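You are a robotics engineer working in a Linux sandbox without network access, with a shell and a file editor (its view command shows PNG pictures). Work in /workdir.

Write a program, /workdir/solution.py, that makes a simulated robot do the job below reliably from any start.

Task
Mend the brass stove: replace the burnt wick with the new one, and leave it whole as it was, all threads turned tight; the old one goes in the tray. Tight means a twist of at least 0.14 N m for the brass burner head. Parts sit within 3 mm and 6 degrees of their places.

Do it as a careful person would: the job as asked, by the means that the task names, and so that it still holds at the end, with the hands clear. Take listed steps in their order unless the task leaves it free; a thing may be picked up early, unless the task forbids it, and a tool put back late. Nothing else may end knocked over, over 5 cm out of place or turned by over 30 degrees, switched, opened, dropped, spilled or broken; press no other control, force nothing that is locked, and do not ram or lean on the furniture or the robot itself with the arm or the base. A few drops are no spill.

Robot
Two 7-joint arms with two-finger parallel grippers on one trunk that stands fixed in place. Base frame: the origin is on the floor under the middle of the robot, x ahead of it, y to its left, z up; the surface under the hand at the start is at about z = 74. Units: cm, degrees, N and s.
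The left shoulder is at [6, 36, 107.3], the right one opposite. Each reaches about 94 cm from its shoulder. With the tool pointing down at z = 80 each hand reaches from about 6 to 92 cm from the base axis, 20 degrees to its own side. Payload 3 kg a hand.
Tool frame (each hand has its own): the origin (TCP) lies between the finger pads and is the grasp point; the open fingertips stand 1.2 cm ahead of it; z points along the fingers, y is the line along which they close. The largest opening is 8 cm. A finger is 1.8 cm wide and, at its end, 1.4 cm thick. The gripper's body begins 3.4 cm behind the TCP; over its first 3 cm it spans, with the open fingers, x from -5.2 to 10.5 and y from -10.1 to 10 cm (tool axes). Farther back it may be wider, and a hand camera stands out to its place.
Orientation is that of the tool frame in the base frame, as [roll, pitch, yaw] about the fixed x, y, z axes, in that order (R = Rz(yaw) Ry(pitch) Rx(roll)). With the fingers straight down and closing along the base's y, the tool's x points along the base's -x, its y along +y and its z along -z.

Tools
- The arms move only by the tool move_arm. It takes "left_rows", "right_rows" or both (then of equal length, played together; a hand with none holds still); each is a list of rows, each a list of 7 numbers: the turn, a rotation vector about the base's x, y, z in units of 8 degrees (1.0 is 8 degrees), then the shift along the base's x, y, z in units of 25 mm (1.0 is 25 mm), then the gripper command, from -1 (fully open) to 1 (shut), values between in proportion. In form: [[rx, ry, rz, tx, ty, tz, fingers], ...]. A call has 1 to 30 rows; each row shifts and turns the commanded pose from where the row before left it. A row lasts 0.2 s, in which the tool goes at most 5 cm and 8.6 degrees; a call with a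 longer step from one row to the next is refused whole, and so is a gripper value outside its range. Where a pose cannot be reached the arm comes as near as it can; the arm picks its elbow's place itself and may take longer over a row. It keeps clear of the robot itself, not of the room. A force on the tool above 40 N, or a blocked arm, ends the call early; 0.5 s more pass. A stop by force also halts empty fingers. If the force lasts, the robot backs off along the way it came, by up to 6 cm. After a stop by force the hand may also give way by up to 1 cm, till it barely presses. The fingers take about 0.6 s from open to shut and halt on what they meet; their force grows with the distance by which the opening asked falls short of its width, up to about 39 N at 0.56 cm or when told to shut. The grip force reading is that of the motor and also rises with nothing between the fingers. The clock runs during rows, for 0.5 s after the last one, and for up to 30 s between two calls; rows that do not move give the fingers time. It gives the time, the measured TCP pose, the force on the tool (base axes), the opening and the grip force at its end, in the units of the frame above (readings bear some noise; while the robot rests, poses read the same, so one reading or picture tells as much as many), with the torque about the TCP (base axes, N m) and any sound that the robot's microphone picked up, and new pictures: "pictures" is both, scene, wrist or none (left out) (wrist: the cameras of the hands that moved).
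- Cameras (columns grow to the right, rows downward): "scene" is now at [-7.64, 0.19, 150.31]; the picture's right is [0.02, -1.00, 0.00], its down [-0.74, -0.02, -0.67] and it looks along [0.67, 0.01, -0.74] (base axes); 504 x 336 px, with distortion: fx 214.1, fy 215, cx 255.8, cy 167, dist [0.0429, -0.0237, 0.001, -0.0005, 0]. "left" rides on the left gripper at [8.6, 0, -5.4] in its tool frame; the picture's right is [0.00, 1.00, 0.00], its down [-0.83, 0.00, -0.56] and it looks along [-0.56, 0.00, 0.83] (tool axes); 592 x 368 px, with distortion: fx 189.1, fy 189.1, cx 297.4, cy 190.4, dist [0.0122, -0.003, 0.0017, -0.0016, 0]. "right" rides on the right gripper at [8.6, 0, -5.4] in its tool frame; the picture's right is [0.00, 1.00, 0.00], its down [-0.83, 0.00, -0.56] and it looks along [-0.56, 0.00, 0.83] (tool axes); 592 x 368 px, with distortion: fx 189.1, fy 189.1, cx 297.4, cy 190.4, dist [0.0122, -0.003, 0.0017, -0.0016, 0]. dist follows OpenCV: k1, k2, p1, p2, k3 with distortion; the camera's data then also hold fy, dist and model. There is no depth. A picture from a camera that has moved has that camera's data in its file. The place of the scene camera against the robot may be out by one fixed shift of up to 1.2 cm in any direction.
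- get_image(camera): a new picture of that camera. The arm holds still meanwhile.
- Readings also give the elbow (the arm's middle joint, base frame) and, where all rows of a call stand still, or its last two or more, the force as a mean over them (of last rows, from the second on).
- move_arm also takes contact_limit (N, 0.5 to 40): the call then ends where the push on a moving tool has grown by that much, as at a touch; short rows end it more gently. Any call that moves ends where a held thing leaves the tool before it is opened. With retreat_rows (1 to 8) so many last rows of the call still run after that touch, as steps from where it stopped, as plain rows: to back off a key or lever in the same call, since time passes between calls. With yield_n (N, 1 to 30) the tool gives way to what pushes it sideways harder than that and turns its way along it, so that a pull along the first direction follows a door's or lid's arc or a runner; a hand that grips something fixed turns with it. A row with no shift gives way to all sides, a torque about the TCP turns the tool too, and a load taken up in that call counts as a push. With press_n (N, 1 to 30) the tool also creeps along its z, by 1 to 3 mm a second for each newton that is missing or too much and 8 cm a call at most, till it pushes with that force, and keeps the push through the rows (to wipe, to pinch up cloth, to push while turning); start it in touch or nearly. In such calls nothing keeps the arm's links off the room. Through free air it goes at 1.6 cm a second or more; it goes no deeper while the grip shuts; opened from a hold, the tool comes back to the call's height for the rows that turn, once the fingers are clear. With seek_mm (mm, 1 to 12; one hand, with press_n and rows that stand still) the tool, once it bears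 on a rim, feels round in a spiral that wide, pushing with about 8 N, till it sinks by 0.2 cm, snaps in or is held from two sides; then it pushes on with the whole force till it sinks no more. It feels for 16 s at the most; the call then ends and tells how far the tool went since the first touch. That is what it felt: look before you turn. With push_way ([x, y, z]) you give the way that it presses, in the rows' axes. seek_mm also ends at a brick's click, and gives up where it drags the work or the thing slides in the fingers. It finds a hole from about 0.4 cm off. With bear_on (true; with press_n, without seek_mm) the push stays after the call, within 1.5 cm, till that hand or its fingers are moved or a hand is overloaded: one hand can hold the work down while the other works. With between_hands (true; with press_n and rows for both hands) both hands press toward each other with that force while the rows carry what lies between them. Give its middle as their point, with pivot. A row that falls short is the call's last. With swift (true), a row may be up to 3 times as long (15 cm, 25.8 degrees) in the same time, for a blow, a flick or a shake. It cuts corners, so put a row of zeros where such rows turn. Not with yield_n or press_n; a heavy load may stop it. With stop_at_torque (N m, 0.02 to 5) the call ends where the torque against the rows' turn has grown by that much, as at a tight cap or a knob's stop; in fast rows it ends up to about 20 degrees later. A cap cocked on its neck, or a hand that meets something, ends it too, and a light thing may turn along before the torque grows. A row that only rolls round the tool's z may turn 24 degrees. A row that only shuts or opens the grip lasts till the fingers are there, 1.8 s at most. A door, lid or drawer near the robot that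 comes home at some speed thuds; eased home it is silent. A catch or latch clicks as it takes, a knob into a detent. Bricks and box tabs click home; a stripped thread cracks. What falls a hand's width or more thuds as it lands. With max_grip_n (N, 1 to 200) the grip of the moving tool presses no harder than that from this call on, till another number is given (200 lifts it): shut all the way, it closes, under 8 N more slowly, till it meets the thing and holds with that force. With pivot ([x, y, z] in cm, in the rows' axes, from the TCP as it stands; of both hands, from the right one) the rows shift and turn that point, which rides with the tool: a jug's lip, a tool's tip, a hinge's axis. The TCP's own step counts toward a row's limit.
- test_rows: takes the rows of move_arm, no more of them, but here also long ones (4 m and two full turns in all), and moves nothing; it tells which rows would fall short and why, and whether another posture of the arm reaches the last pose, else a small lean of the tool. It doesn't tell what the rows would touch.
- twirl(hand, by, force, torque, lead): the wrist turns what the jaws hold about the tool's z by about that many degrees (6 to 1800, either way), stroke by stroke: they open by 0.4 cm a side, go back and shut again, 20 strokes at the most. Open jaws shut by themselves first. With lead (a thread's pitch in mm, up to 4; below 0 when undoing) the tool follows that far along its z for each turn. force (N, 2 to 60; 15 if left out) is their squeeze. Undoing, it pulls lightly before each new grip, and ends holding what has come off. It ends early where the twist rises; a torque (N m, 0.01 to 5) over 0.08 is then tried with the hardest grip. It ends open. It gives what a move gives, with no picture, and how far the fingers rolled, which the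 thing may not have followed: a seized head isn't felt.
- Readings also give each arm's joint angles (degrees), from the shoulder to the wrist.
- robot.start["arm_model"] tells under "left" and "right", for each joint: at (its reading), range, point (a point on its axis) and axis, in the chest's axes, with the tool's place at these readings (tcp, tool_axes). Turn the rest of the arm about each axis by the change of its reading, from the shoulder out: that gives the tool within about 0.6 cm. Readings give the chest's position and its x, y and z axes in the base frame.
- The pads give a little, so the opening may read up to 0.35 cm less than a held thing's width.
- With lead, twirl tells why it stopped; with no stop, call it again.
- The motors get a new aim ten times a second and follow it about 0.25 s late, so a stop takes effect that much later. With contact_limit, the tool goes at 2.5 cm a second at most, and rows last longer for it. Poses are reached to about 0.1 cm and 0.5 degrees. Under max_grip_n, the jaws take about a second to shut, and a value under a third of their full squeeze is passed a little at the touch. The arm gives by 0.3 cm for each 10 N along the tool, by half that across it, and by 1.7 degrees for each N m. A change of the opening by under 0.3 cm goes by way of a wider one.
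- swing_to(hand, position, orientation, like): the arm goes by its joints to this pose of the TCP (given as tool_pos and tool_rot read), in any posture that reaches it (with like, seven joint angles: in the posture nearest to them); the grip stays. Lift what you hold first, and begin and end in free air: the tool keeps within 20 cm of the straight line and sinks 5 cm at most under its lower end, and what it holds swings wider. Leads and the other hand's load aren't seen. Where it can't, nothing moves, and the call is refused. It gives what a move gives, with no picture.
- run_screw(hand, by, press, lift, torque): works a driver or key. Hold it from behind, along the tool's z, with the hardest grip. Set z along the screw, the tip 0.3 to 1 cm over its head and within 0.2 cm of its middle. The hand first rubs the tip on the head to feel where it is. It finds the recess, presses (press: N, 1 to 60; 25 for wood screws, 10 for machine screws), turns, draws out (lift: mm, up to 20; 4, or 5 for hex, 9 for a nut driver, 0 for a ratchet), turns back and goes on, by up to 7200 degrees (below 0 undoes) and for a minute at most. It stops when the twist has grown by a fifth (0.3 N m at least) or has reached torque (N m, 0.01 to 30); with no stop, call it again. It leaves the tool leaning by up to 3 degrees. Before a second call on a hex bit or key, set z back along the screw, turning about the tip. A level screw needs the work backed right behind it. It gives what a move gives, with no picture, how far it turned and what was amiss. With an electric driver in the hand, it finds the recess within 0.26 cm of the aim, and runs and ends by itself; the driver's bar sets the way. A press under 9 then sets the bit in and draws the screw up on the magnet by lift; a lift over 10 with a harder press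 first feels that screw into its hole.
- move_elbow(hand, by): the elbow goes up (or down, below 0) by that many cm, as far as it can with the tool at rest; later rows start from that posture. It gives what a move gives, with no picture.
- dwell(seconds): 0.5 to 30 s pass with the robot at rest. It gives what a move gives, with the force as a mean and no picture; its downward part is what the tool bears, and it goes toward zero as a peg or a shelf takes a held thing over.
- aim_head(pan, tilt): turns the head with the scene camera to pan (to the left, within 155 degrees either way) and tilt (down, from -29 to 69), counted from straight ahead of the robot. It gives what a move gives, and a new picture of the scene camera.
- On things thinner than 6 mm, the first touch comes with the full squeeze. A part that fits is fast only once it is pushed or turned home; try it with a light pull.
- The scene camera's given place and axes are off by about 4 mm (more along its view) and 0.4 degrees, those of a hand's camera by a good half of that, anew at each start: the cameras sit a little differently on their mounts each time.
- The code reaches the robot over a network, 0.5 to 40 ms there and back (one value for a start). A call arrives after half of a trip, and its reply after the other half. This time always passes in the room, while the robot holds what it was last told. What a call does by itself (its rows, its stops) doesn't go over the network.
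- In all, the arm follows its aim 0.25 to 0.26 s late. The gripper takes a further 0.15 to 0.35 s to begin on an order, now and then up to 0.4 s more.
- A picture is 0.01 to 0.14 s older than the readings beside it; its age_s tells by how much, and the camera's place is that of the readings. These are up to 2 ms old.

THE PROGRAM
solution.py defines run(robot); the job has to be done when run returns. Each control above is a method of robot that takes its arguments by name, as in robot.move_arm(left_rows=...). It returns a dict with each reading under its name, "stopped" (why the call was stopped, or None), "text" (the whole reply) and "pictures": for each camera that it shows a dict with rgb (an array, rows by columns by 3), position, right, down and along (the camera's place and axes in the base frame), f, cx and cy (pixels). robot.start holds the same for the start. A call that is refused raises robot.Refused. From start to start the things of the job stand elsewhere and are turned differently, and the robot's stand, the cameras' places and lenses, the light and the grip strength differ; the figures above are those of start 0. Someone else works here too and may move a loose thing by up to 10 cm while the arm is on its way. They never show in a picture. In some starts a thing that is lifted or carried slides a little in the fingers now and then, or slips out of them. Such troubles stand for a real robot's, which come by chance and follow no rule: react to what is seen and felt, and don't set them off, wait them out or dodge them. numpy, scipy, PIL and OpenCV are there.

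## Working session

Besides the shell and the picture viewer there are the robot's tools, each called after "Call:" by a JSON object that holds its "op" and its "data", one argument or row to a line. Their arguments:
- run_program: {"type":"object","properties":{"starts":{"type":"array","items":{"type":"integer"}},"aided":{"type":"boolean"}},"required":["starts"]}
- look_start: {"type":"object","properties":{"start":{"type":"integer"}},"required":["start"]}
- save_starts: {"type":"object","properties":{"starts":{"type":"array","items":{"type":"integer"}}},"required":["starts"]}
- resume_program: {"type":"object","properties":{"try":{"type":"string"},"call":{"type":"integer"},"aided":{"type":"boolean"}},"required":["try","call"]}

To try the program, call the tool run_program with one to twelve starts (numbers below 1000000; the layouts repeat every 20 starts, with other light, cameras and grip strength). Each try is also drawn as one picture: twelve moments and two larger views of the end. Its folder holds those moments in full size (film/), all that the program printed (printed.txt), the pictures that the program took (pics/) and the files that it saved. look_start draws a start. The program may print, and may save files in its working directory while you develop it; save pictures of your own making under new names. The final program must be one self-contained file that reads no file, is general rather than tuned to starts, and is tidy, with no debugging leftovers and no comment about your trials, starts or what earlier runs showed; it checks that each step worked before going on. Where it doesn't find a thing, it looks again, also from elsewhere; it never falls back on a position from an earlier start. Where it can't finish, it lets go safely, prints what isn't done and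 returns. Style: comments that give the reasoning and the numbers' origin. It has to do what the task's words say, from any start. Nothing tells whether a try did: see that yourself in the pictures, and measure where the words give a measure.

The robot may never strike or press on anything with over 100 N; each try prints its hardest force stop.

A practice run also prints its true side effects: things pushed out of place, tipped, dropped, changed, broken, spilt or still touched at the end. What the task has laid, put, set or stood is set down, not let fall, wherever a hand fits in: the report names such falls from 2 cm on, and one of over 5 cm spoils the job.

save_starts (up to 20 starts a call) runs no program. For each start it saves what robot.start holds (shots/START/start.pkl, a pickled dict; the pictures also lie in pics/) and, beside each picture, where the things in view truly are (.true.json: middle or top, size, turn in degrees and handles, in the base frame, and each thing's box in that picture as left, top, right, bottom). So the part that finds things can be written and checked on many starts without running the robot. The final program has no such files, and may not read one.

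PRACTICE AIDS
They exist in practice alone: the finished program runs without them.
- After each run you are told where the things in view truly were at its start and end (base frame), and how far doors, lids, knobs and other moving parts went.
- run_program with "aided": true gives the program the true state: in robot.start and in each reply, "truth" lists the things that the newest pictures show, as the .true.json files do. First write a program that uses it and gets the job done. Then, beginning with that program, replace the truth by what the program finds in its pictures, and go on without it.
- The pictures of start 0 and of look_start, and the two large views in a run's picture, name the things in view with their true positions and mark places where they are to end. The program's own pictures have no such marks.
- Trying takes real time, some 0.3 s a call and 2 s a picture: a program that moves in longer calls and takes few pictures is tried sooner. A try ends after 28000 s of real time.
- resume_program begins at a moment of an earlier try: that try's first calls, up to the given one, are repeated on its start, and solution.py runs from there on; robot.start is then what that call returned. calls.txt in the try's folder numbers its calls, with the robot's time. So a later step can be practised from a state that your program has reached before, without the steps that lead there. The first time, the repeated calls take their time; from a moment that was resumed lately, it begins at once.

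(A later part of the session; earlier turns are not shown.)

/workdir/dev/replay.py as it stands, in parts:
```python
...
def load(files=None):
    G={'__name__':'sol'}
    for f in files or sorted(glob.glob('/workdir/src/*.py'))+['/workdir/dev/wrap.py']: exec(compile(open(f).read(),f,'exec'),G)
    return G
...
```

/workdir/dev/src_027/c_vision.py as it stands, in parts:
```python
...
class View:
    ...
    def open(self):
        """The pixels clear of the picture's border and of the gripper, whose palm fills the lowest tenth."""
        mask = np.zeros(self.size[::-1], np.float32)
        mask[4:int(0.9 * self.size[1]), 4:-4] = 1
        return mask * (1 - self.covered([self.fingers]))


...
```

```bash
cd /workdir && cat dev/wrap.py dev/x5.py dev/sub.py
```

```text
# ================================================================ DEV WRAPPER
import pickle, sys, time, traceback
np.set_printoptions(precision=2, suppress=True, linewidth=200)
NAMES={'pot rest':'rest','outer cap':'outer','inner cap':'inner','burner head':'burner','burnt wick':'burnt','new wick':'new wick'}
class Dev:
    def __init__(s,robot):
        s.robot=robot; s.Refused=robot.Refused; s.log=[]; s.start=robot.start; s.truth={}; s.keep('start',{},robot.start); s.time=0; s.n=0
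    def keep(s,name,kw,r):
        r=dict(r); P={}
        for c,p in (r.get('pictures') or {}).items():
            p=dict(p); p['png']=cv2.imencode('.png',p.pop('rgb'))[1]; P[c]=p
        r['pictures']=P; s.log.append((name,kw,r))
        if P: s.truth={t['name']:t for t in r.get('truth') or [] if 'centre' in t}
    def __getattr__(s,name):
        def call(**kw):
            try: r=getattr(s.robot,name)(**kw)
            except s.robot.Refused as e:
                s.log.append((name,kw,str(e))); raise
            s.keep(name,kw,r); s.time=r.get('time',s.time); s.n+=1
            if 'heard' in r['text']: say('heard',[l for l in r['text'].split('\n') if 'heard' in l])
            return r
        return call
    def true(s,key): return next((t for n,t in s.truth.items() if key in n),None)
DEV=None; LINES=[]
def say(*a):
    LINES.append('#%d t%.0f '%(DEV.n,DEV.time)+' '.join(str(x) for x in a))
    if DEV.loud: print(LINES[-1],flush=True)
def err(part):
    t=DEV.true(NAMES[part.name])
    if t is None or part.pose is None: return ''
    return 'ERR %s tilt %.1f/%s'%(part.middle-t['centre'],tilt_of(part.pose),t.get('tilt'))
SC=[]
_best_fit=best_fit
def best_fit(*a,**k):
    s=_best_fit(*a,**k); SC.append(round(float(s),2)); return s
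CASES=[]
_vinit=View.__init__
def vinit(s,p,h): _vinit(s,p,h); s.index=len(DEV.log)-1; s.side=h.side
View.__init__=vinit
def code(x):
    if isinstance(x,View): return ('view',x.index,x.side)
    if isinstance(x,Part): return ('part',x.name)
    if isinstance(x,list) and x and isinstance(x[0],View): return ('views',[code(v) for v in x])
    return ('raw',x)
def snapshot(j,name,a,k):
    b=j.bench
    return dict(name=name,n=DEV.n,args=[code(x) for x in a],kw=k,side=j.hand.side,mat=b.mat,tight=b.tight,truth=DEV.truth,
        bodies=[(x.pose,x.lost,getattr(x,'seated',None)) for x in (b.tank,b.board,b.tray,*b.parts)],
        hands={h.side:dict(mount=h.mount,mat_tint=h.mat_tint,grasp=h.grasp,load=h.load and h.load.name) for h in (j.left,j.right)})
def hook(cls,name,after):
    f=getattr(cls,name)
    @functools.wraps(f)
    def g(self,*a,**k):
        n=len(SC); t=time.process_time()
        if name in ('sight','sight_load','sight_stove','recognise','recognise_rest','sight_tray'): CASES.append(snapshot(self,name,a,k))
        try: r=f(self,*a,**k)
        except Exception as e:
            say(name,[x.name for x in a if isinstance(x,Part)],'RAISED',type(e).__name__,e,SC[n:][-3:]); raise
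        say(name,after(self,r,*a,**k),SC[n:][-3:],'%.1fs'%(time.process_time()-t)); return r
    setattr(cls,name,g)
def stove_text(s,*_,**__):
    b=s.bench; t=DEV.true('tank'); o='%s yaw %.1f'%(b.axis,heading(b.tank.pose[:3,0]))
    if t: a=t['yaw']+90; o+=' ERR %s %.1f'%((b.axis-np.array(t['centre'])-0.83*level(a))[:2],wrap(heading(b.tank.pose[:3,0])-a))
    return o
def tool_text(s): h=s.hand; return 'at %s F%s T%s op %.2f'%(stance_of(h.pose),h.reading('wrist_force'),h.reading('torque'),h.opening)
hook(Watch,'sight_stove',stove_text)
hook(Watch,'calibrate',lambda s,*_: stove_text(s)+' mount %s %s'%(s.hand.mount[:3,3],turn_of(s.hand.mount)))
hook(Watch,'survey',lambda s,*_: 'tray %s %.0f board %s %.0f clutter %d'%(s.bench.tray.middle,heading(s.bench.tray.pose[:3,0]),s.bench.board.pose[:3,3],heading(s.bench.board.pose[:3,0]),len(s.bench.clutter)))
hook(Watch,'sight',lambda s,r,p,*_: '%s %s %s'%(p.name,p.middle,err(p)))
hook(Watch,'sight_load',lambda s,r,v: '%s in hand %s %s %s'%(s.hand.load.name,carry(s.hand.grasp,s.hand.load.hold),turn_of(s.hand.grasp@DOWN),err(s.hand.load)))
hook(Watch,'recognise',lambda s,r,p,v,pl: '%s near %s %s %s'%(p.name,pl,bool(r),(p.middle,round(tilt_of(p.pose)),err(p)) if r else ''))
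hook(Watch,'recognise_rest',lambda s,r,p,v,pl: '%s near %s %s %s'%(p.name,pl,bool(r),(p.middle,err(p)) if r else ''))
hook(Job,'grip',lambda s,r,p,*_: p.name+' '+tool_text(s))
hook(Job,'insert',lambda s,r,p,g: '%s %s miss %s'%(p.name,r,stance_of(s.hand.pose)-g)+' F%s'%s.hand.reading('wrist_force'))
hook(Job,'turn_head',lambda s,r,by,**k: '%.0f %s '%(by,r)+tool_text(s))
hook(Job,'grip_head',lambda s,r,y: 'rise %.2f'%r)
hook(Job,'lifts_off',lambda s,r,h: str(r)+' '+tool_text(s))
hook(Job,'sight_tray',lambda s,r,v: '')
for _n in ('take_off','discard','put_on','search'): hook(Job,_n,lambda s,r,p: '======== '+p.name)
_run=run
def run(robot,loud=False):
    global DEV
    DEV=Dev(robot); DEV.loud=loud
    try: _run(DEV)
    except Exception:
        print(traceback.format_exc()[-1500:])
    finally:
        if not loud:
            pickle.dump(DEV.log,open('log.pkl','wb')); pickle.dump(CASES,open('cases.pkl','wb')); open('trace.txt','w').write('\n'.join(LINES)+'\n')
        print('time',DEV.time,'calls',DEV.n)

# ---- practice only: lets go of loads at random to exercise the recovery
import random
INJ=dict(at=None,left=2,rng=None)
def arm_drop(hand):
    if INJ['rng'] is None: INJ['rng']=random.Random(repr(DEV.start['left_wrist_force'])+repr(DEV.start['right_wrist_force']))
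    g=INJ['rng']; INJ['at']=None
    if INJ['left'] and g.random()<0.3: INJ['at']=g.uniform(1.5,10) if g.random()<0.5 else g.uniform(10,50); INJ['hand']=hand
_close=Hand.close_on
def close_on(s,part,width):
    _close(s,part,width)
    if not (part.name=='burner head' and part.seated): arm_drop(s)
Hand.close_on=close_on
_let=Hand.let_go
def let_go(s,**k): INJ["at"]=None; _let(s,**k)
Hand.let_go=let_go
_lifts=Job.lifts_off
def lifts_off(s,h):
    r=_lifts(s,h)
    if r: arm_drop(s.hand)
    return r
Job.lifts_off=lifts_off
def dev_move(s,**kw):
    call=Dev.__getattr__(s,'move_arm')
    h=INJ.get('hand'); key=h and h.side+'_rows'
    if INJ['at'] is None or not h.load or key not in kw or 'contact_limit' in kw or 'press_n' in kw: return call(**kw)
    rows=kw[key]; gone=np.cumsum([2.5*np.linalg.norm(r[3:6]) for r in rows])
    if gone[-1]<INJ['at']: INJ['at']-=gone[-1]; return call(**kw)
    i=int(np.searchsorted(gone,INJ['at'])); INJ['at']=None; INJ['left']-=1
    g=float(np.clip(1-(h.opening+0.6)/4,-1,1))
    new=rows[:i]+[r[:6]+[g] for r in rows[i:i+3]]; new=new[:28]+[[0]*6+[g]]*2
    call(**{key:new,'pictures':'none'}); r=dict(call(**{key:[[0]*6+[g]]*3,'pictures':'none'}))
    say('INJECTED DROP',h.load.name,r[h.side+'_tool_pos']); print('(injected: %s)'%h.load.name)
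    r['stopped']='the held thing left the tool'; return r
Dev.move_arm=dev_move
def sub(path, old, new, count=1):
    path='/workdir/'+path; s=open(path).read(); assert old in s, (path, old); open(path,'w').write(s.replace(old,new,count))
```

```bash
cd /workdir && cat > /tmp/tw2.py <<'E'
import glob,pickle,os,sys,numpy as np
np.set_printoptions(precision=2,suppress=True,linewidth=250)
for d in sys.argv[1:]:
    log=[l for l in pickle.load(open('/workdir/runs/'+d+'/log.pkl','rb')) if not isinstance(l[2],str)]
    on=False
    print(d)
    for n,kw,r in log:
        if n!='move_arm' or 'right_rows' not in kw: continue
        rows=np.array(kw['right_rows'])
        if kw.get('press_n',0)>=20 and len(rows)==1 and rows[0,2]<=0.01: on=True
        elif not(on and rows[0,6]==1 and np.abs(rows[:,:6]).max()<1e-6): on=False
        if on: print(round(r['time'],1),kw.get('press_n'),round(rows[0,2]*8,1),r['right_tool_pos'],r['right_tool_rot'],r['right_wrist_force'],r['right_torque'],r['right_joint angles'][-1])
E
python /tmp/tw2.py 030_start58 027_start43 027_start41; grep -n "turn_head\|grip_head\|sight_stove" runs/030_start58/trace.txt | tail -32 | cut -c1-170
```

```text
030_start58
587.1 20 0.0 [55.83, -7.01, 86.43] [179.8, 0.0, -90.0] [-5.0, -2.2, 12.8] [-0.06, 0.17, 0.0] -57.6
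587.9 20 -2.5 [55.85, -6.98, 86.43] [179.8, 0.0, -92.2] [-4.5, -3.0, 16.6] [-0.09, 0.18, 0.14] -55.5
588.6 20 -2.5 [55.85, -6.97, 86.43] [179.8, 0.1, -94.8] [-3.8, -5.0, 18.5] [-0.13, 0.18, 0.16] -53.1
589.4 20 -2.5 [55.87, -6.96, 86.46] [179.9, 0.1, -97.0] [-4.0, -4.3, 20.1] [-0.05, 0.27, 0.21] -51.1
590.1 20 -2.5 [55.87, -6.96, 86.46] [179.9, 0.2, -99.8] [-4.2, -2.4, 17.5] [-0.11, 0.26, 0.25] -48.6
590.8 None 0.0 [55.88, -6.96, 86.46] [-180.0, 0.3, -99.8] [-3.9, -1.3, 17.8] [-0.07, 0.19, 0.26] -48.5
591.6 None 0.0 [55.88, -6.96, 86.46] [180.0, 0.3, -99.9] [-4.7, -1.3, 18.1] [-0.1, 0.19, 0.14] -48.5
592.3 20 -2.5 [55.88, -6.95, 86.46] [-180.0, 0.3, -102.2] [-4.2, -3.3, 20.0] [0.09, 0.27, 0.24] -46.3
593.0 None 0.0 [55.88, -6.94, 86.46] [-180.0, 0.3, -102.2] [-4.7, -2.8, 19.7] [0.12, 0.27, 0.17] -46.3
593.8 20 -2.5 [55.92, -6.9, 86.43] [-179.9, 0.4, -104.3] [-3.3, -2.9, 20.1] [0.13, 0.32, 0.46] -44.3
594.5 None 0.0 [55.93, -6.89, 86.43] [-180.0, 0.4, -104.4] [-2.7, -2.5, 19.0] [0.14, 0.27, 0.37] -44.3
595.2 None 0.0 [55.93, -6.89, 86.43] [-180.0, 0.4, -104.5] [-4.0, -2.3, 19.8] [0.08, 0.29, 0.3] -44.2
596.0 None 0.0 [55.93, -6.88, 86.43] [-180.0, 0.4, -104.5] [-1.9, -2.0, 19.2] [0.13, 0.28, 0.28] -44.2
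027_start43
578.1 20 0.0 [65.79, -6.33, 86.58] [-179.9, 0.0, -89.9] [-4.3, -2.1, 11.1] [-0.09, 0.11, -0.01] -59.6
578.8 20 -2.5 [65.84, -6.3, 86.57] [-179.9, 0.0, -92.3] [-6.5, -2.3, 17.0] [-0.11, 0.17, 0.16] -57.4
579.6 20 -2.5 [65.92, -6.24, 86.55] [-179.7, 0.2, -94.6] [-5.4, -2.1, 19.4] [-0.08, 0.05, 0.21] -55.3
580.3 20 -2.5 [65.94, -6.21, 86.55] [-179.8, 0.4, -97.0] [-5.1, -2.7, 19.6] [0.02, 0.02, 0.2] -53.3
581.0 20 -2.5 [65.95, -6.19, 86.54] [-179.8, 0.4, -99.5] [-6.4, -2.0, 18.7] [-0.01, 0.04, 0.23] -51.0
581.8 None 0.0 [65.95, -6.16, 86.53] [-179.8, 0.4, -99.5] [-4.6, -2.0, 18.5] [-0.02, 0.04, 0.14] -51.0
582.5 20 -2.5 [65.96, -6.16, 86.52] [-179.9, 0.5, -102.3] [-5.7, -0.6, 19.9] [-0.03, 0.09, 0.22] -48.6
583.2 None 0.0 [65.96, -6.16, 86.52] [-179.9, 0.5, -102.4] [-5.4, -0.5, 20.6] [-0.02, 0.06, 0.14] -48.5
584.0 20 -2.5 [65.96, -6.16, 86.52] [-179.9, 0.4, -104.5] [-1.9, -1.0, 18.8] [0.09, 0.07, 0.2] -46.5
584.7 20 -2.5 [65.96, -6.15, 86.49] [-179.7, 0.3, -107.2] [-2.0, -0.7, 19.8] [-0.14, 0.11, 0.1] -43.9
585.4 20 -2.5 [66.0, -6.11, 86.48] [-179.7, 0.5, -109.1] [-1.4, 0.0, 20.1] [-0.05, 0.08, 0.48] -42.1
586.2 None 0.0 [66.0, -6.11, 86.48] [-179.6, 0.5, -109.2] [-1.6, -0.6, 19.2] [-0.03, 0.04, 0.39] -42.0
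586.9 None 0.0 [66.0, -6.11, 86.48] [-179.6, 0.5, -109.3] [-2.8, -0.4, 19.3] [-0.05, 0.05, 0.37] -41.9
587.6 None 0.0 [65.99, -6.1, 86.5] [-179.6, 0.5, -109.4] [-0.7, -0.6, 19.9] [-0.07, 0.02, 0.35] -41.8
027_start41
533.3 20 0.0 [55.67, -11.13, 86.45] [180.0, -0.2, -90.0] [-4.9, -2.5, 13.0] [-0.02, 0.1, 0.02] -60.8
534.0 20 -2.5 [55.68, -11.12, 86.45] [-180.0, -0.2, -92.2] [-5.9, -2.7, 17.3] [-0.06, 0.15, 0.17] -58.8
534.7 20 -2.5 [55.72, -11.06, 86.44] [-179.8, -0.1, -94.4] [-5.0, -2.9, 18.1] [-0.06, -0.03, 0.2] -56.7
535.4 20 -2.5 [55.73, -11.05, 86.42] [180.0, 0.2, -96.8] [-4.4, -2.1, 20.5] [-0.02, 0.07, 0.2] -55.0
536.1 20 -2.5 [55.74, -11.05, 86.4] [-179.8, 0.1, -99.6] [-4.9, -1.3, 18.7] [-0.02, 0.0, 0.25] -52.2
536.8 None 0.0 [55.74, -11.05, 86.4] [-179.9, 0.1, -99.6] [-3.2, -1.2, 17.9] [-0.02, 0.04, 0.21] -52.1
537.5 None 0.0 [55.75, -11.04, 86.4] [-179.9, 0.1, -99.7] [-3.2, 0.1, 17.9] [-0.03, 0.08, 0.17] -52.1
538.2 20 -2.5 [55.76, -11.04, 86.39] [-179.7, 0.1, -102.0] [-4.6, -2.2, 21.0] [0.0, 0.16, 0.21] -49.8
539.0 20 -2.5 [55.8, -11.05, 86.36] [-179.8, 0.0, -104.3] [-4.7, -2.9, 21.0] [0.01, -0.01, 0.27] -47.6
539.7 None 0.0 [55.8, -11.04, 86.36] [-179.8, 0.0, -104.4] [-4.7, -3.1, 20.4] [-0.02, -0.03, 0.22] -47.5
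540.4 None 0.0 [55.81, -11.04, 86.36] [-179.8, 0.0, -104.5] [-4.6, -2.0, 20.4] [-0.01, 0.0, 0.17] -47.4
541.1 None 0.0 [55.81, -11.04, 86.36] [-179.8, -0.1, -104.5] [-4.4, -3.2, 19.4] [0.0, -0.02, 0.19] -47.4
76:#175 t390 sight_stove [55.86 -6.89 75.16] yaw 1.5 ERR [-0.07 -0.01] 0.5 [1.2] 0.8s
88:#198 t474 sight_stove [55.77 -6.89 75.16] yaw 2.1 ERR [-0.16 -0.01] 1.1 [1.23] 0.4s
90:#205 t486 turn_head -256 True at [ 55.87  -6.86  86.8  -72.1    0.3    0.1 ] F[ 0.4 -1.7  9.1] T[-0.01  0.2   0.03] op 4.32 [] 0.1s
91:#209 t497 sight_stove [55.73 -6.89 75.16] yaw 1.6 ERR [-0.2  -0.01] 0.6 [1.33] 1.4s
94:#213 t504 grip_head rise 0.17 [1.33, 1.34] 1.7s
95:#214 t510 turn_head -255 True at [ 55.95  -7.07  86.53 -71.9    0.1   -0.3 ] F[ 1.4 -2.   9. ] T[-0.13 -0.03  0.01] op 4.33 [] 0.1s
96:#218 t521 sight_stove [55.75 -6.88 75.16] yaw 1.3 ERR [-0.18 -0.09] 0.3 [1.32] 1.5s
99:#221 t527 grip_head rise 0.10 [1.32, 1.28] 1.8s
100:#222 t534 turn_head -255 True at [ 55.88  -6.84  86.51 -72.2   -0.    -0.  ] F[-2.1 -5.1  9.9] T[-0.07  0.09 -0.02] op 4.25 [] 0.0s
101:#226 t544 sight_stove [55.77 -6.85 75.16] yaw 1.4 ERR [-0.16 -0.08] -0.6 [1.32] 1.5s
104:#229 t550 grip_head rise 0.02 [1.32, 1.31] 1.8s
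105:#230 t557 turn_head -255 True at [ 55.92  -7.07  86.49 -71.7    0.1   -0.4 ] F[ 4.2 -1.8 10.1] T[-0.08  0.1  -0.06] op 4.34 [] 0.1s
106:#234 t568 sight_stove [55.78 -7.01 75.16] yaw -0.8 ERR [-0.15 -0.1 ] 0.2 [1.35] 1.5s
109:#237 t574 grip_head rise -0.11 [1.35, 1.39] 1.8s
110:#238 t576 turn_head -255 False at [ 55.92  -6.98  86.28 138.3   -0.1   -0.2 ] F[-0.3 -1.3  0.2] T[-0.01 -0.02  0.1 ] op 4.36 [] 0.0s
111:#241 t581 sight_stove [55.87 -6.99 75.16] yaw 5.1 ERR [-0.06 -0.06] 0.1 [1.27] 1.0s
114:#244 t586 grip_head rise 0.00 [1.27, 1.29] 1.2s
115:#245 t587 turn_head 0 True at [55.83 -7.01 86.43 90.    0.2  -0.  ] F[-5.  -2.2 12.8] T[-0.06  0.17  0.  ] op 4.34 [] 0.0s
116:#246 t588 turn_head -2 True at [55.85 -6.98 86.43 87.8   0.2  -0.  ] F[-4.5 -3.  16.6] T[-0.09  0.18  0.14] op 4.34 [] 0.0s
117:#247 t589 turn_head -2 True at [55.85 -6.97 86.43 85.2   0.2  -0.1 ] F[-3.8 -5.  18.5] T[-0.13  0.18  0.16] op 4.34 [] 0.0s
118:#248 t589 turn_head -2 True at [55.87 -6.96 86.46 83.    0.1  -0.1 ] F[-4.  -4.3 20.1] T[-0.05  0.27  0.21] op 4.34 [] 0.0s
119:#249 t590 turn_head -2 True at [55.87 -6.96 86.46 80.2   0.1  -0.2 ] F[-4.2 -2.4 17.5] T[-0.11  0.26  0.25] op 4.34 [] 0.0s
120:#252 t592 turn_head -2 True at [55.88 -6.95 86.46 77.8  -0.   -0.3 ] F[-4.2 -3.3 20. ] T[0.09 0.27 0.24] op 4.34 [] 0.0s
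121:#254 t594 turn_head -2 True at [55.92 -6.9  86.43 75.7  -0.1  -0.4 ] F[-3.3 -2.9 20.1] T[0.13 0.32 0.46] op 4.34 [] 0.0s
126:#268 t615 sight_stove [55.98 -6.86 75.16] yaw 2.3 ERR [-0.05  0.01] 0.3 [1.26] 0.5s
152:#354 t783 sight_stove [55.95 -6.89 75.16] yaw 2.4 ERR [-0.08 -0.02] 0.4 [1.28] 0.3s
154:#364 t796 sight_stove [55.91 -6.85 75.16] yaw 2.5 ERR [-0.02  0.02] 0.5 [1.28] 0.8s
160:#373 t814 sight_stove [55.9  -6.87 75.16] yaw 2.3 ERR [-0.03  0.  ] 0.3 [1.28] 0.5s
162:#382 t828 sight_stove [55.91 -6.85 75.16] yaw 2.5 ERR [-0.02  0.02] 0.5 [1.29] 1.1s
165:#388 t840 sight_stove [55.91 -6.84 75.16] yaw 2.5 ERR [-0.02  0.03] 0.5 [1.26] 19.1s
169:#396 t878 sight_stove [55.89 -6.84 75.16] yaw 2.9 ERR [-0.04  0.03] 0.9 [1.28] 0.6s
171:#405 t892 sight_stove [55.92 -6.85 75.16] yaw 2.9 ERR [-0.01 -0.09] -0.1 [1.27] 1.3s
```

```bash
cd /workdir && cat > /tmp/tw3.py <<'E'
import glob,pickle,os,sys,numpy as np
np.set_printoptions(precision=2,suppress=True,linewidth=250)
def wrap(a,p=360): return (a+p/2)%p-p/2
first=True
for d in sorted(glob.glob('/workdir/runs/02[135-9]*')+glob.glob('/workdir/runs/03*')):
    if not os.path.exists(d+'/log.pkl'): continue
    log=[l for l in pickle.load(open(d+'/log.pkl','rb')) if not isinstance(l[2],str)]
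    T=[]; marks=[]; seq=[]
    on=False
    for i,(n,kw,r) in enumerate(log):
        tr={t['name']:t for t in r.get('truth') or []}
        if r.get('pictures'):
            h=next((t for k,t in tr.items() if 'burner' in k),None); k=next((t for k,t in tr.items() if 'tank' in k),None)
            if first and h: print(h,k); first=False
            if h and k and 'yaw' in h: T.append((i,h['yaw'],k['yaw'],h['centre'][2]))
        if n=='move_arm' and 'right_rows' in kw:
            rows=np.array(kw['right_rows'])
            if kw.get('press_n',0)>=20 and len(rows)==1 and rows[0,2]<=0.01: on=True; marks.append(i); seq.append([r['right_torque'][2]]); y=r['right_tool_rot'][2]; continue
            if on and rows[0,6]==1 and np.abs(rows[:,:6]).max()<1e-6: seq[-1].append(r['right_torque'][2])
            else: on=False
    if not marks or not T: continue
    b=[t for t in T if t[0]<marks[0]][-1]; a=[t for t in T if t[0]>marks[-1]]
    if not a: continue
    a=a[0]
    print(d[14:],'init rel %.0f'%wrap(T[0][1]-T[0][2]),'snug rel %.0f'%wrap(b[1]-b[2]),'end rel %.0f'%wrap(a[1]-a[2]),'| hand %.1f head %.1f tank %.1f rel %.1f'%(wrap(y+90),wrap(a[1]-b[1]),wrap(a[2]-b[2]),wrap(a[1]-a[2]-b[1]+b[2])),np.array([np.mean(s) for s in seq]))
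E
python /tmp/tw3.py
```

```text
{'name': 'brass burner head', 'centre': [60.5, 3.0, 86.2], 'size': [4.4, 4.4, 3.6], 'yaw': -90.0, 'tilt': 0, 'foot_top_z': [84.4, 88.0]} {'name': 'brass stove tank', 'centre': [59.7, 3.0, 80.1], 'size': [12.8, 16.1, 9.9], 'yaw': -90.0, 'tilt': 0, 'foot_top_z': [75.2, 85.1]}
021_start13 init rel 0 snug rel 84 end rel 71 | hand -16.6 head -16.0 tank -3.0 rel -13.0 [0.   0.11 0.17 0.21 0.18 0.2  0.2  0.37]
021_start14 init rel 0 snug rel 91 end rel 78 | hand -19.6 head -15.0 tank -2.0 rel -13.0 [0.06 0.01 0.1  0.19 0.19 0.21 0.19 0.2  0.28]
021_start15 init rel 0 snug rel 68 end rel 59 | hand -11.9 head -10.0 tank -1.0 rel -9.0 [ 0.08  0.14 -0.01  0.15  0.17  0.2 ]
021_start16 init rel 0 snug rel 84 end rel 71 | hand -16.6 head -15.0 tank -2.0 rel -13.0 [0.03 0.12 0.2  0.18 0.21 0.2  0.21 0.34]
021_start17 init rel 0 snug rel 81 end rel 74 | hand -9.4 head -8.0 tank -1.0 rel -7.0 [-0.02  0.19  0.21  0.19  0.2 ]
021_start18 init rel 0 snug rel 84 end rel 73 | hand -14.4 head -14.0 tank -3.0 rel -11.0 [-0.03  0.18  0.2   0.21  0.2   0.21  0.34]
021_start19 init rel 0 snug rel 81 end rel 76 | hand -7.1 head -6.0 tank -1.0 rel -5.0 [-0.05  0.2   0.17  0.21]
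021_start26 init rel 0 snug rel 83 end rel 72 | hand -14.0 head -13.0 tank -2.0 rel -11.0 [0.   0.17 0.21 0.21 0.19 0.2  0.34]
021_start28 init rel 0 snug rel 81 end rel 69 | hand -14.3 head -15.0 tank -3.0 rel -12.0 [0.   0.16 0.18 0.2  0.21 0.21 0.25]
023_start20 init rel 0 snug rel 86 end rel 73 | hand -14.5 head -14.0 tank -1.0 rel -13.0 [0.01 0.16 0.16 0.2  0.21 0.19 0.21]
023_start22 init rel 0 snug rel 27 end rel 13 | hand -16.5 head -17.0 tank -3.0 rel -14.0 [0.   0.19 0.19 0.21 0.14 0.22 0.18 0.36]
023_start23 init rel 0 snug rel -31 end rel -44 | hand -14.6 head -14.0 tank -1.0 rel -13.0 [-0.02  0.2   0.2   0.21  0.21  0.21  0.22]
023_start24 init rel 0 snug rel 100 end rel 88 | hand -13.9 head -14.0 tank -2.0 rel -12.0 [0.02 0.17 0.18 0.19 0.18 0.2  0.32]
025_start27 init rel 0 snug rel 129 end rel 118 | hand -14.2 head -14.0 tank -3.0 rel -11.0 [0.   0.2  0.2  0.2  0.21 0.22 0.38]
025_start29 init rel 0 snug rel 85 end rel 72 | hand -16.6 head -16.0 tank -3.0 rel -13.0 [-0.01  0.17  0.16  0.21  0.2   0.18  0.18  0.3 ]
025_start30 init rel 0 snug rel 78 end rel 66 | hand -14.7 head -14.0 tank -2.0 rel -12.0 [0.06 0.15 0.19 0.19 0.2  0.18 0.24]
025_start31 init rel 0 snug rel 46 end rel 33 | hand -21.5 head -15.0 tank -2.0 rel -13.0 [0.01 0.11 0.06 0.14 0.21 0.19 0.19 0.21 0.21 0.34]
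025_start32 init rel 0 snug rel 160 end rel 148 | hand -17.1 head -14.0 tank -2.0 rel -12.0 [-0.02  0.14  0.19  0.19  0.19  0.21  0.22  0.27]
025_start45 init rel 0 snug rel -144 end rel -156 | hand -16.7 head -14.0 tank -2.0 rel -12.0 [0.03 0.17 0.16 0.17 0.18 0.22 0.22 0.24]
026_start33 init rel 0 snug rel 68 end rel 55 | hand -16.9 head -15.0 tank -2.0 rel -13.0 [0.05 0.17 0.16 0.16 0.19 0.19 0.18 0.29]
026_start34 init rel 0 snug rel 83 end rel 79 | hand -4.3 head -5.0 tank -1.0 rel -4.0 [-0.02  0.19  0.22]
026_start35 init rel 0 snug rel -164 end rel -173 | hand -14.2 head -12.0 tank -3.0 rel -9.0 [0.02 0.17 0.21 0.14 0.2  0.2  0.4 ]
026_start36 init rel 0 snug rel 152 end rel 141 | hand -17.0 head -13.0 tank -2.0 rel -11.0 [0.01 0.18 0.17 0.19 0.08 0.2  0.2  0.22]
026_start37 init rel 0 snug rel 83 end rel 73 | hand -11.7 head -11.0 tank -1.0 rel -10.0 [0.03 0.16 0.21 0.2  0.21 0.31]
026_start38 init rel 0 snug rel 162 end rel 149 | hand -16.6 head -17.0 tank -4.0 rel -13.0 [0.   0.16 0.19 0.21 0.21 0.21 0.2  0.37]
026_start39 init rel 0 snug rel 128 end rel 117 | hand -11.8 head -12.0 tank -1.0 rel -11.0 [0.02 0.19 0.18 0.19 0.2  0.23]
026_start40 init rel 0 snug rel -171 end rel 178 | hand -11.8 head -12.0 tank -1.0 rel -11.0 [0.01 0.18 0.21 0.22 0.19 0.22]
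027_start41 init rel 0 snug rel 80 end rel 68 | hand -14.3 head -13.0 tank -1.0 rel -12.0 [0.02 0.17 0.2  0.2  0.21 0.21 0.21]
027_start42 init rel 0 snug rel 83 end rel 71 | hand -16.5 head -16.0 tank -4.0 rel -12.0 [0.04 0.18 0.12 0.21 0.17 0.21 0.22 0.39]
027_start43 init rel 0 snug rel -28 end rel -41 | hand -19.1 head -17.0 tank -4.0 rel -13.0 [-0.01  0.16  0.21  0.2   0.18  0.18  0.2   0.1   0.4 ]
027_start44 init rel 0 snug rel 85 end rel 73 | hand -14.4 head -14.0 tank -2.0 rel -12.0 [-0.05  0.18  0.21  0.21  0.21  0.22  0.29]
027_start46 init rel 0 snug rel -65 end rel -77 | hand -16.9 head -14.0 tank -2.0 rel -12.0 [0.   0.09 0.21 0.19 0.21 0.21 0.18 0.28]
027_start47 init rel 0 snug rel 84 end rel 71 | hand -14.6 head -15.0 tank -2.0 rel -13.0 [-0.01  0.16  0.18  0.21  0.18  0.2   0.23]
027_start48 init rel 0 snug rel -82 end rel -92 | hand -11.6 head -12.0 tank -2.0 rel -10.0 [0.01 0.21 0.2  0.2  0.21 0.33]
027_start59 init rel 0 snug rel 123 end rel 111 | hand -14.2 head -14.0 tank -2.0 rel -12.0 [-0.01  0.18  0.21  0.2   0.2   0.2   0.25]
028_start49 init rel 0 snug rel -62 end rel -73 | hand -14.3 head -41.0 tank -30.0 rel -11.0 [0.   0.19 0.19 0.2  0.21 0.21 0.28]
028_start53 init rel 0 snug rel 79 end rel 67 | hand -16.9 head -15.0 tank -3.0 rel -12.0 [-0.06  0.18  0.16  0.2   0.21  0.21  0.13  0.34]
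029_start50 init rel 0 snug rel -141 end rel -153 | hand -16.6 head -14.0 tank -2.0 rel -12.0 [0.   0.2  0.17 0.16 0.21 0.2  0.19 0.27]
029_start51 init rel 0 snug rel 100 end rel 86 | hand -14.4 head -15.0 tank -1.0 rel -14.0 [0.04 0.19 0.16 0.2  0.21 0.2  0.24]
029_start52 init rel 0 snug rel 84 end rel 70 | hand -16.8 head -17.0 tank -3.0 rel -14.0 [0.   0.15 0.16 0.17 0.2  0.22 0.22 0.33]
029_start54 init rel 0 snug rel 80 end rel 67 | hand -16.8 head -15.0 tank -2.0 rel -13.0 [0.   0.16 0.16 0.13 0.21 0.21 0.21 0.32]
029_start55 init rel 0 snug rel 81 end rel 69 | hand -14.7 head -14.0 tank -2.0 rel -12.0 [-0.02  0.18  0.17  0.21  0.21  0.19  0.24]
030_start56 init rel 0 snug rel 160 end rel 146 | hand -16.8 head -16.0 tank -2.0 rel -14.0 [-0.01  0.15  0.17  0.2   0.2   0.22  0.21  0.27]
030_start58 init rel 0 snug rel 85 end rel 73 | hand -14.3 head -15.0 tank -3.0 rel -12.0 [0.   0.14 0.16 0.21 0.22 0.21 0.35]
030_start60 init rel 0 snug rel 82 end rel 70 | hand -14.2 head -14.0 tank -2.0 rel -12.0 [-0.03  0.2   0.18  0.21  0.21  0.22  0.25]
030_start61 init rel 0 snug rel 69 end rel 56 | hand -16.8 head -16.0 tank -3.0 rel -13.0 [0.01 0.18 0.18 0.21 0.21 0.2  0.21 0.3 ]
030_start62 init rel 0 snug rel 140 end rel 130 | hand -11.7 head -12.0 tank -2.0 rel -10.0 [0.04 0.21 0.21 0.21 0.22 0.28]
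030_start63 init rel 0 snug rel 67 end rel 56 | hand -14.5 head -13.0 tank -2.0 rel -11.0 [0.01 0.16 0.18 0.21 0.21 0.2  0.23]
```

```bash
cd /workdir && cp -r src dev/src_031 && awk 'length>120{print FILENAME": "FNR": "$0}' src/*.py
```

```text
src/a_geometry.py: 82:     return [frame(turn=tilt * level(way)) for tilt in tilts for way in 360 * steps(360 * np.sin(np.radians(tilt)), pitch)]
src/d_hand.py: 115:         return stance_ + [*1.1 * max(0, self.overstretch(stance_)) * level(heading(self.shoulder - stance_[:3])), 0, 0, 0]
src/e_bench.py: 191:         return np.r_[flat[self.tank.distance(flat) > 0.5], high[(gap > 0.4) & ((gap < 1.5) | (apart(high, self.axis) < 2))]]
src/f_watch.py: 305:         poses = [ring @ frame(turn=flip * X) @ frame(-15.4 * Z, spin * Z) for flip in (0, 180) for spin in range(0, 120, 10)]
src/g_job.py: 340:         return missing + ["the head is not tight"] * (not bench.tight) + ["the burnt wick is not in the tray"] * (not binned)
```

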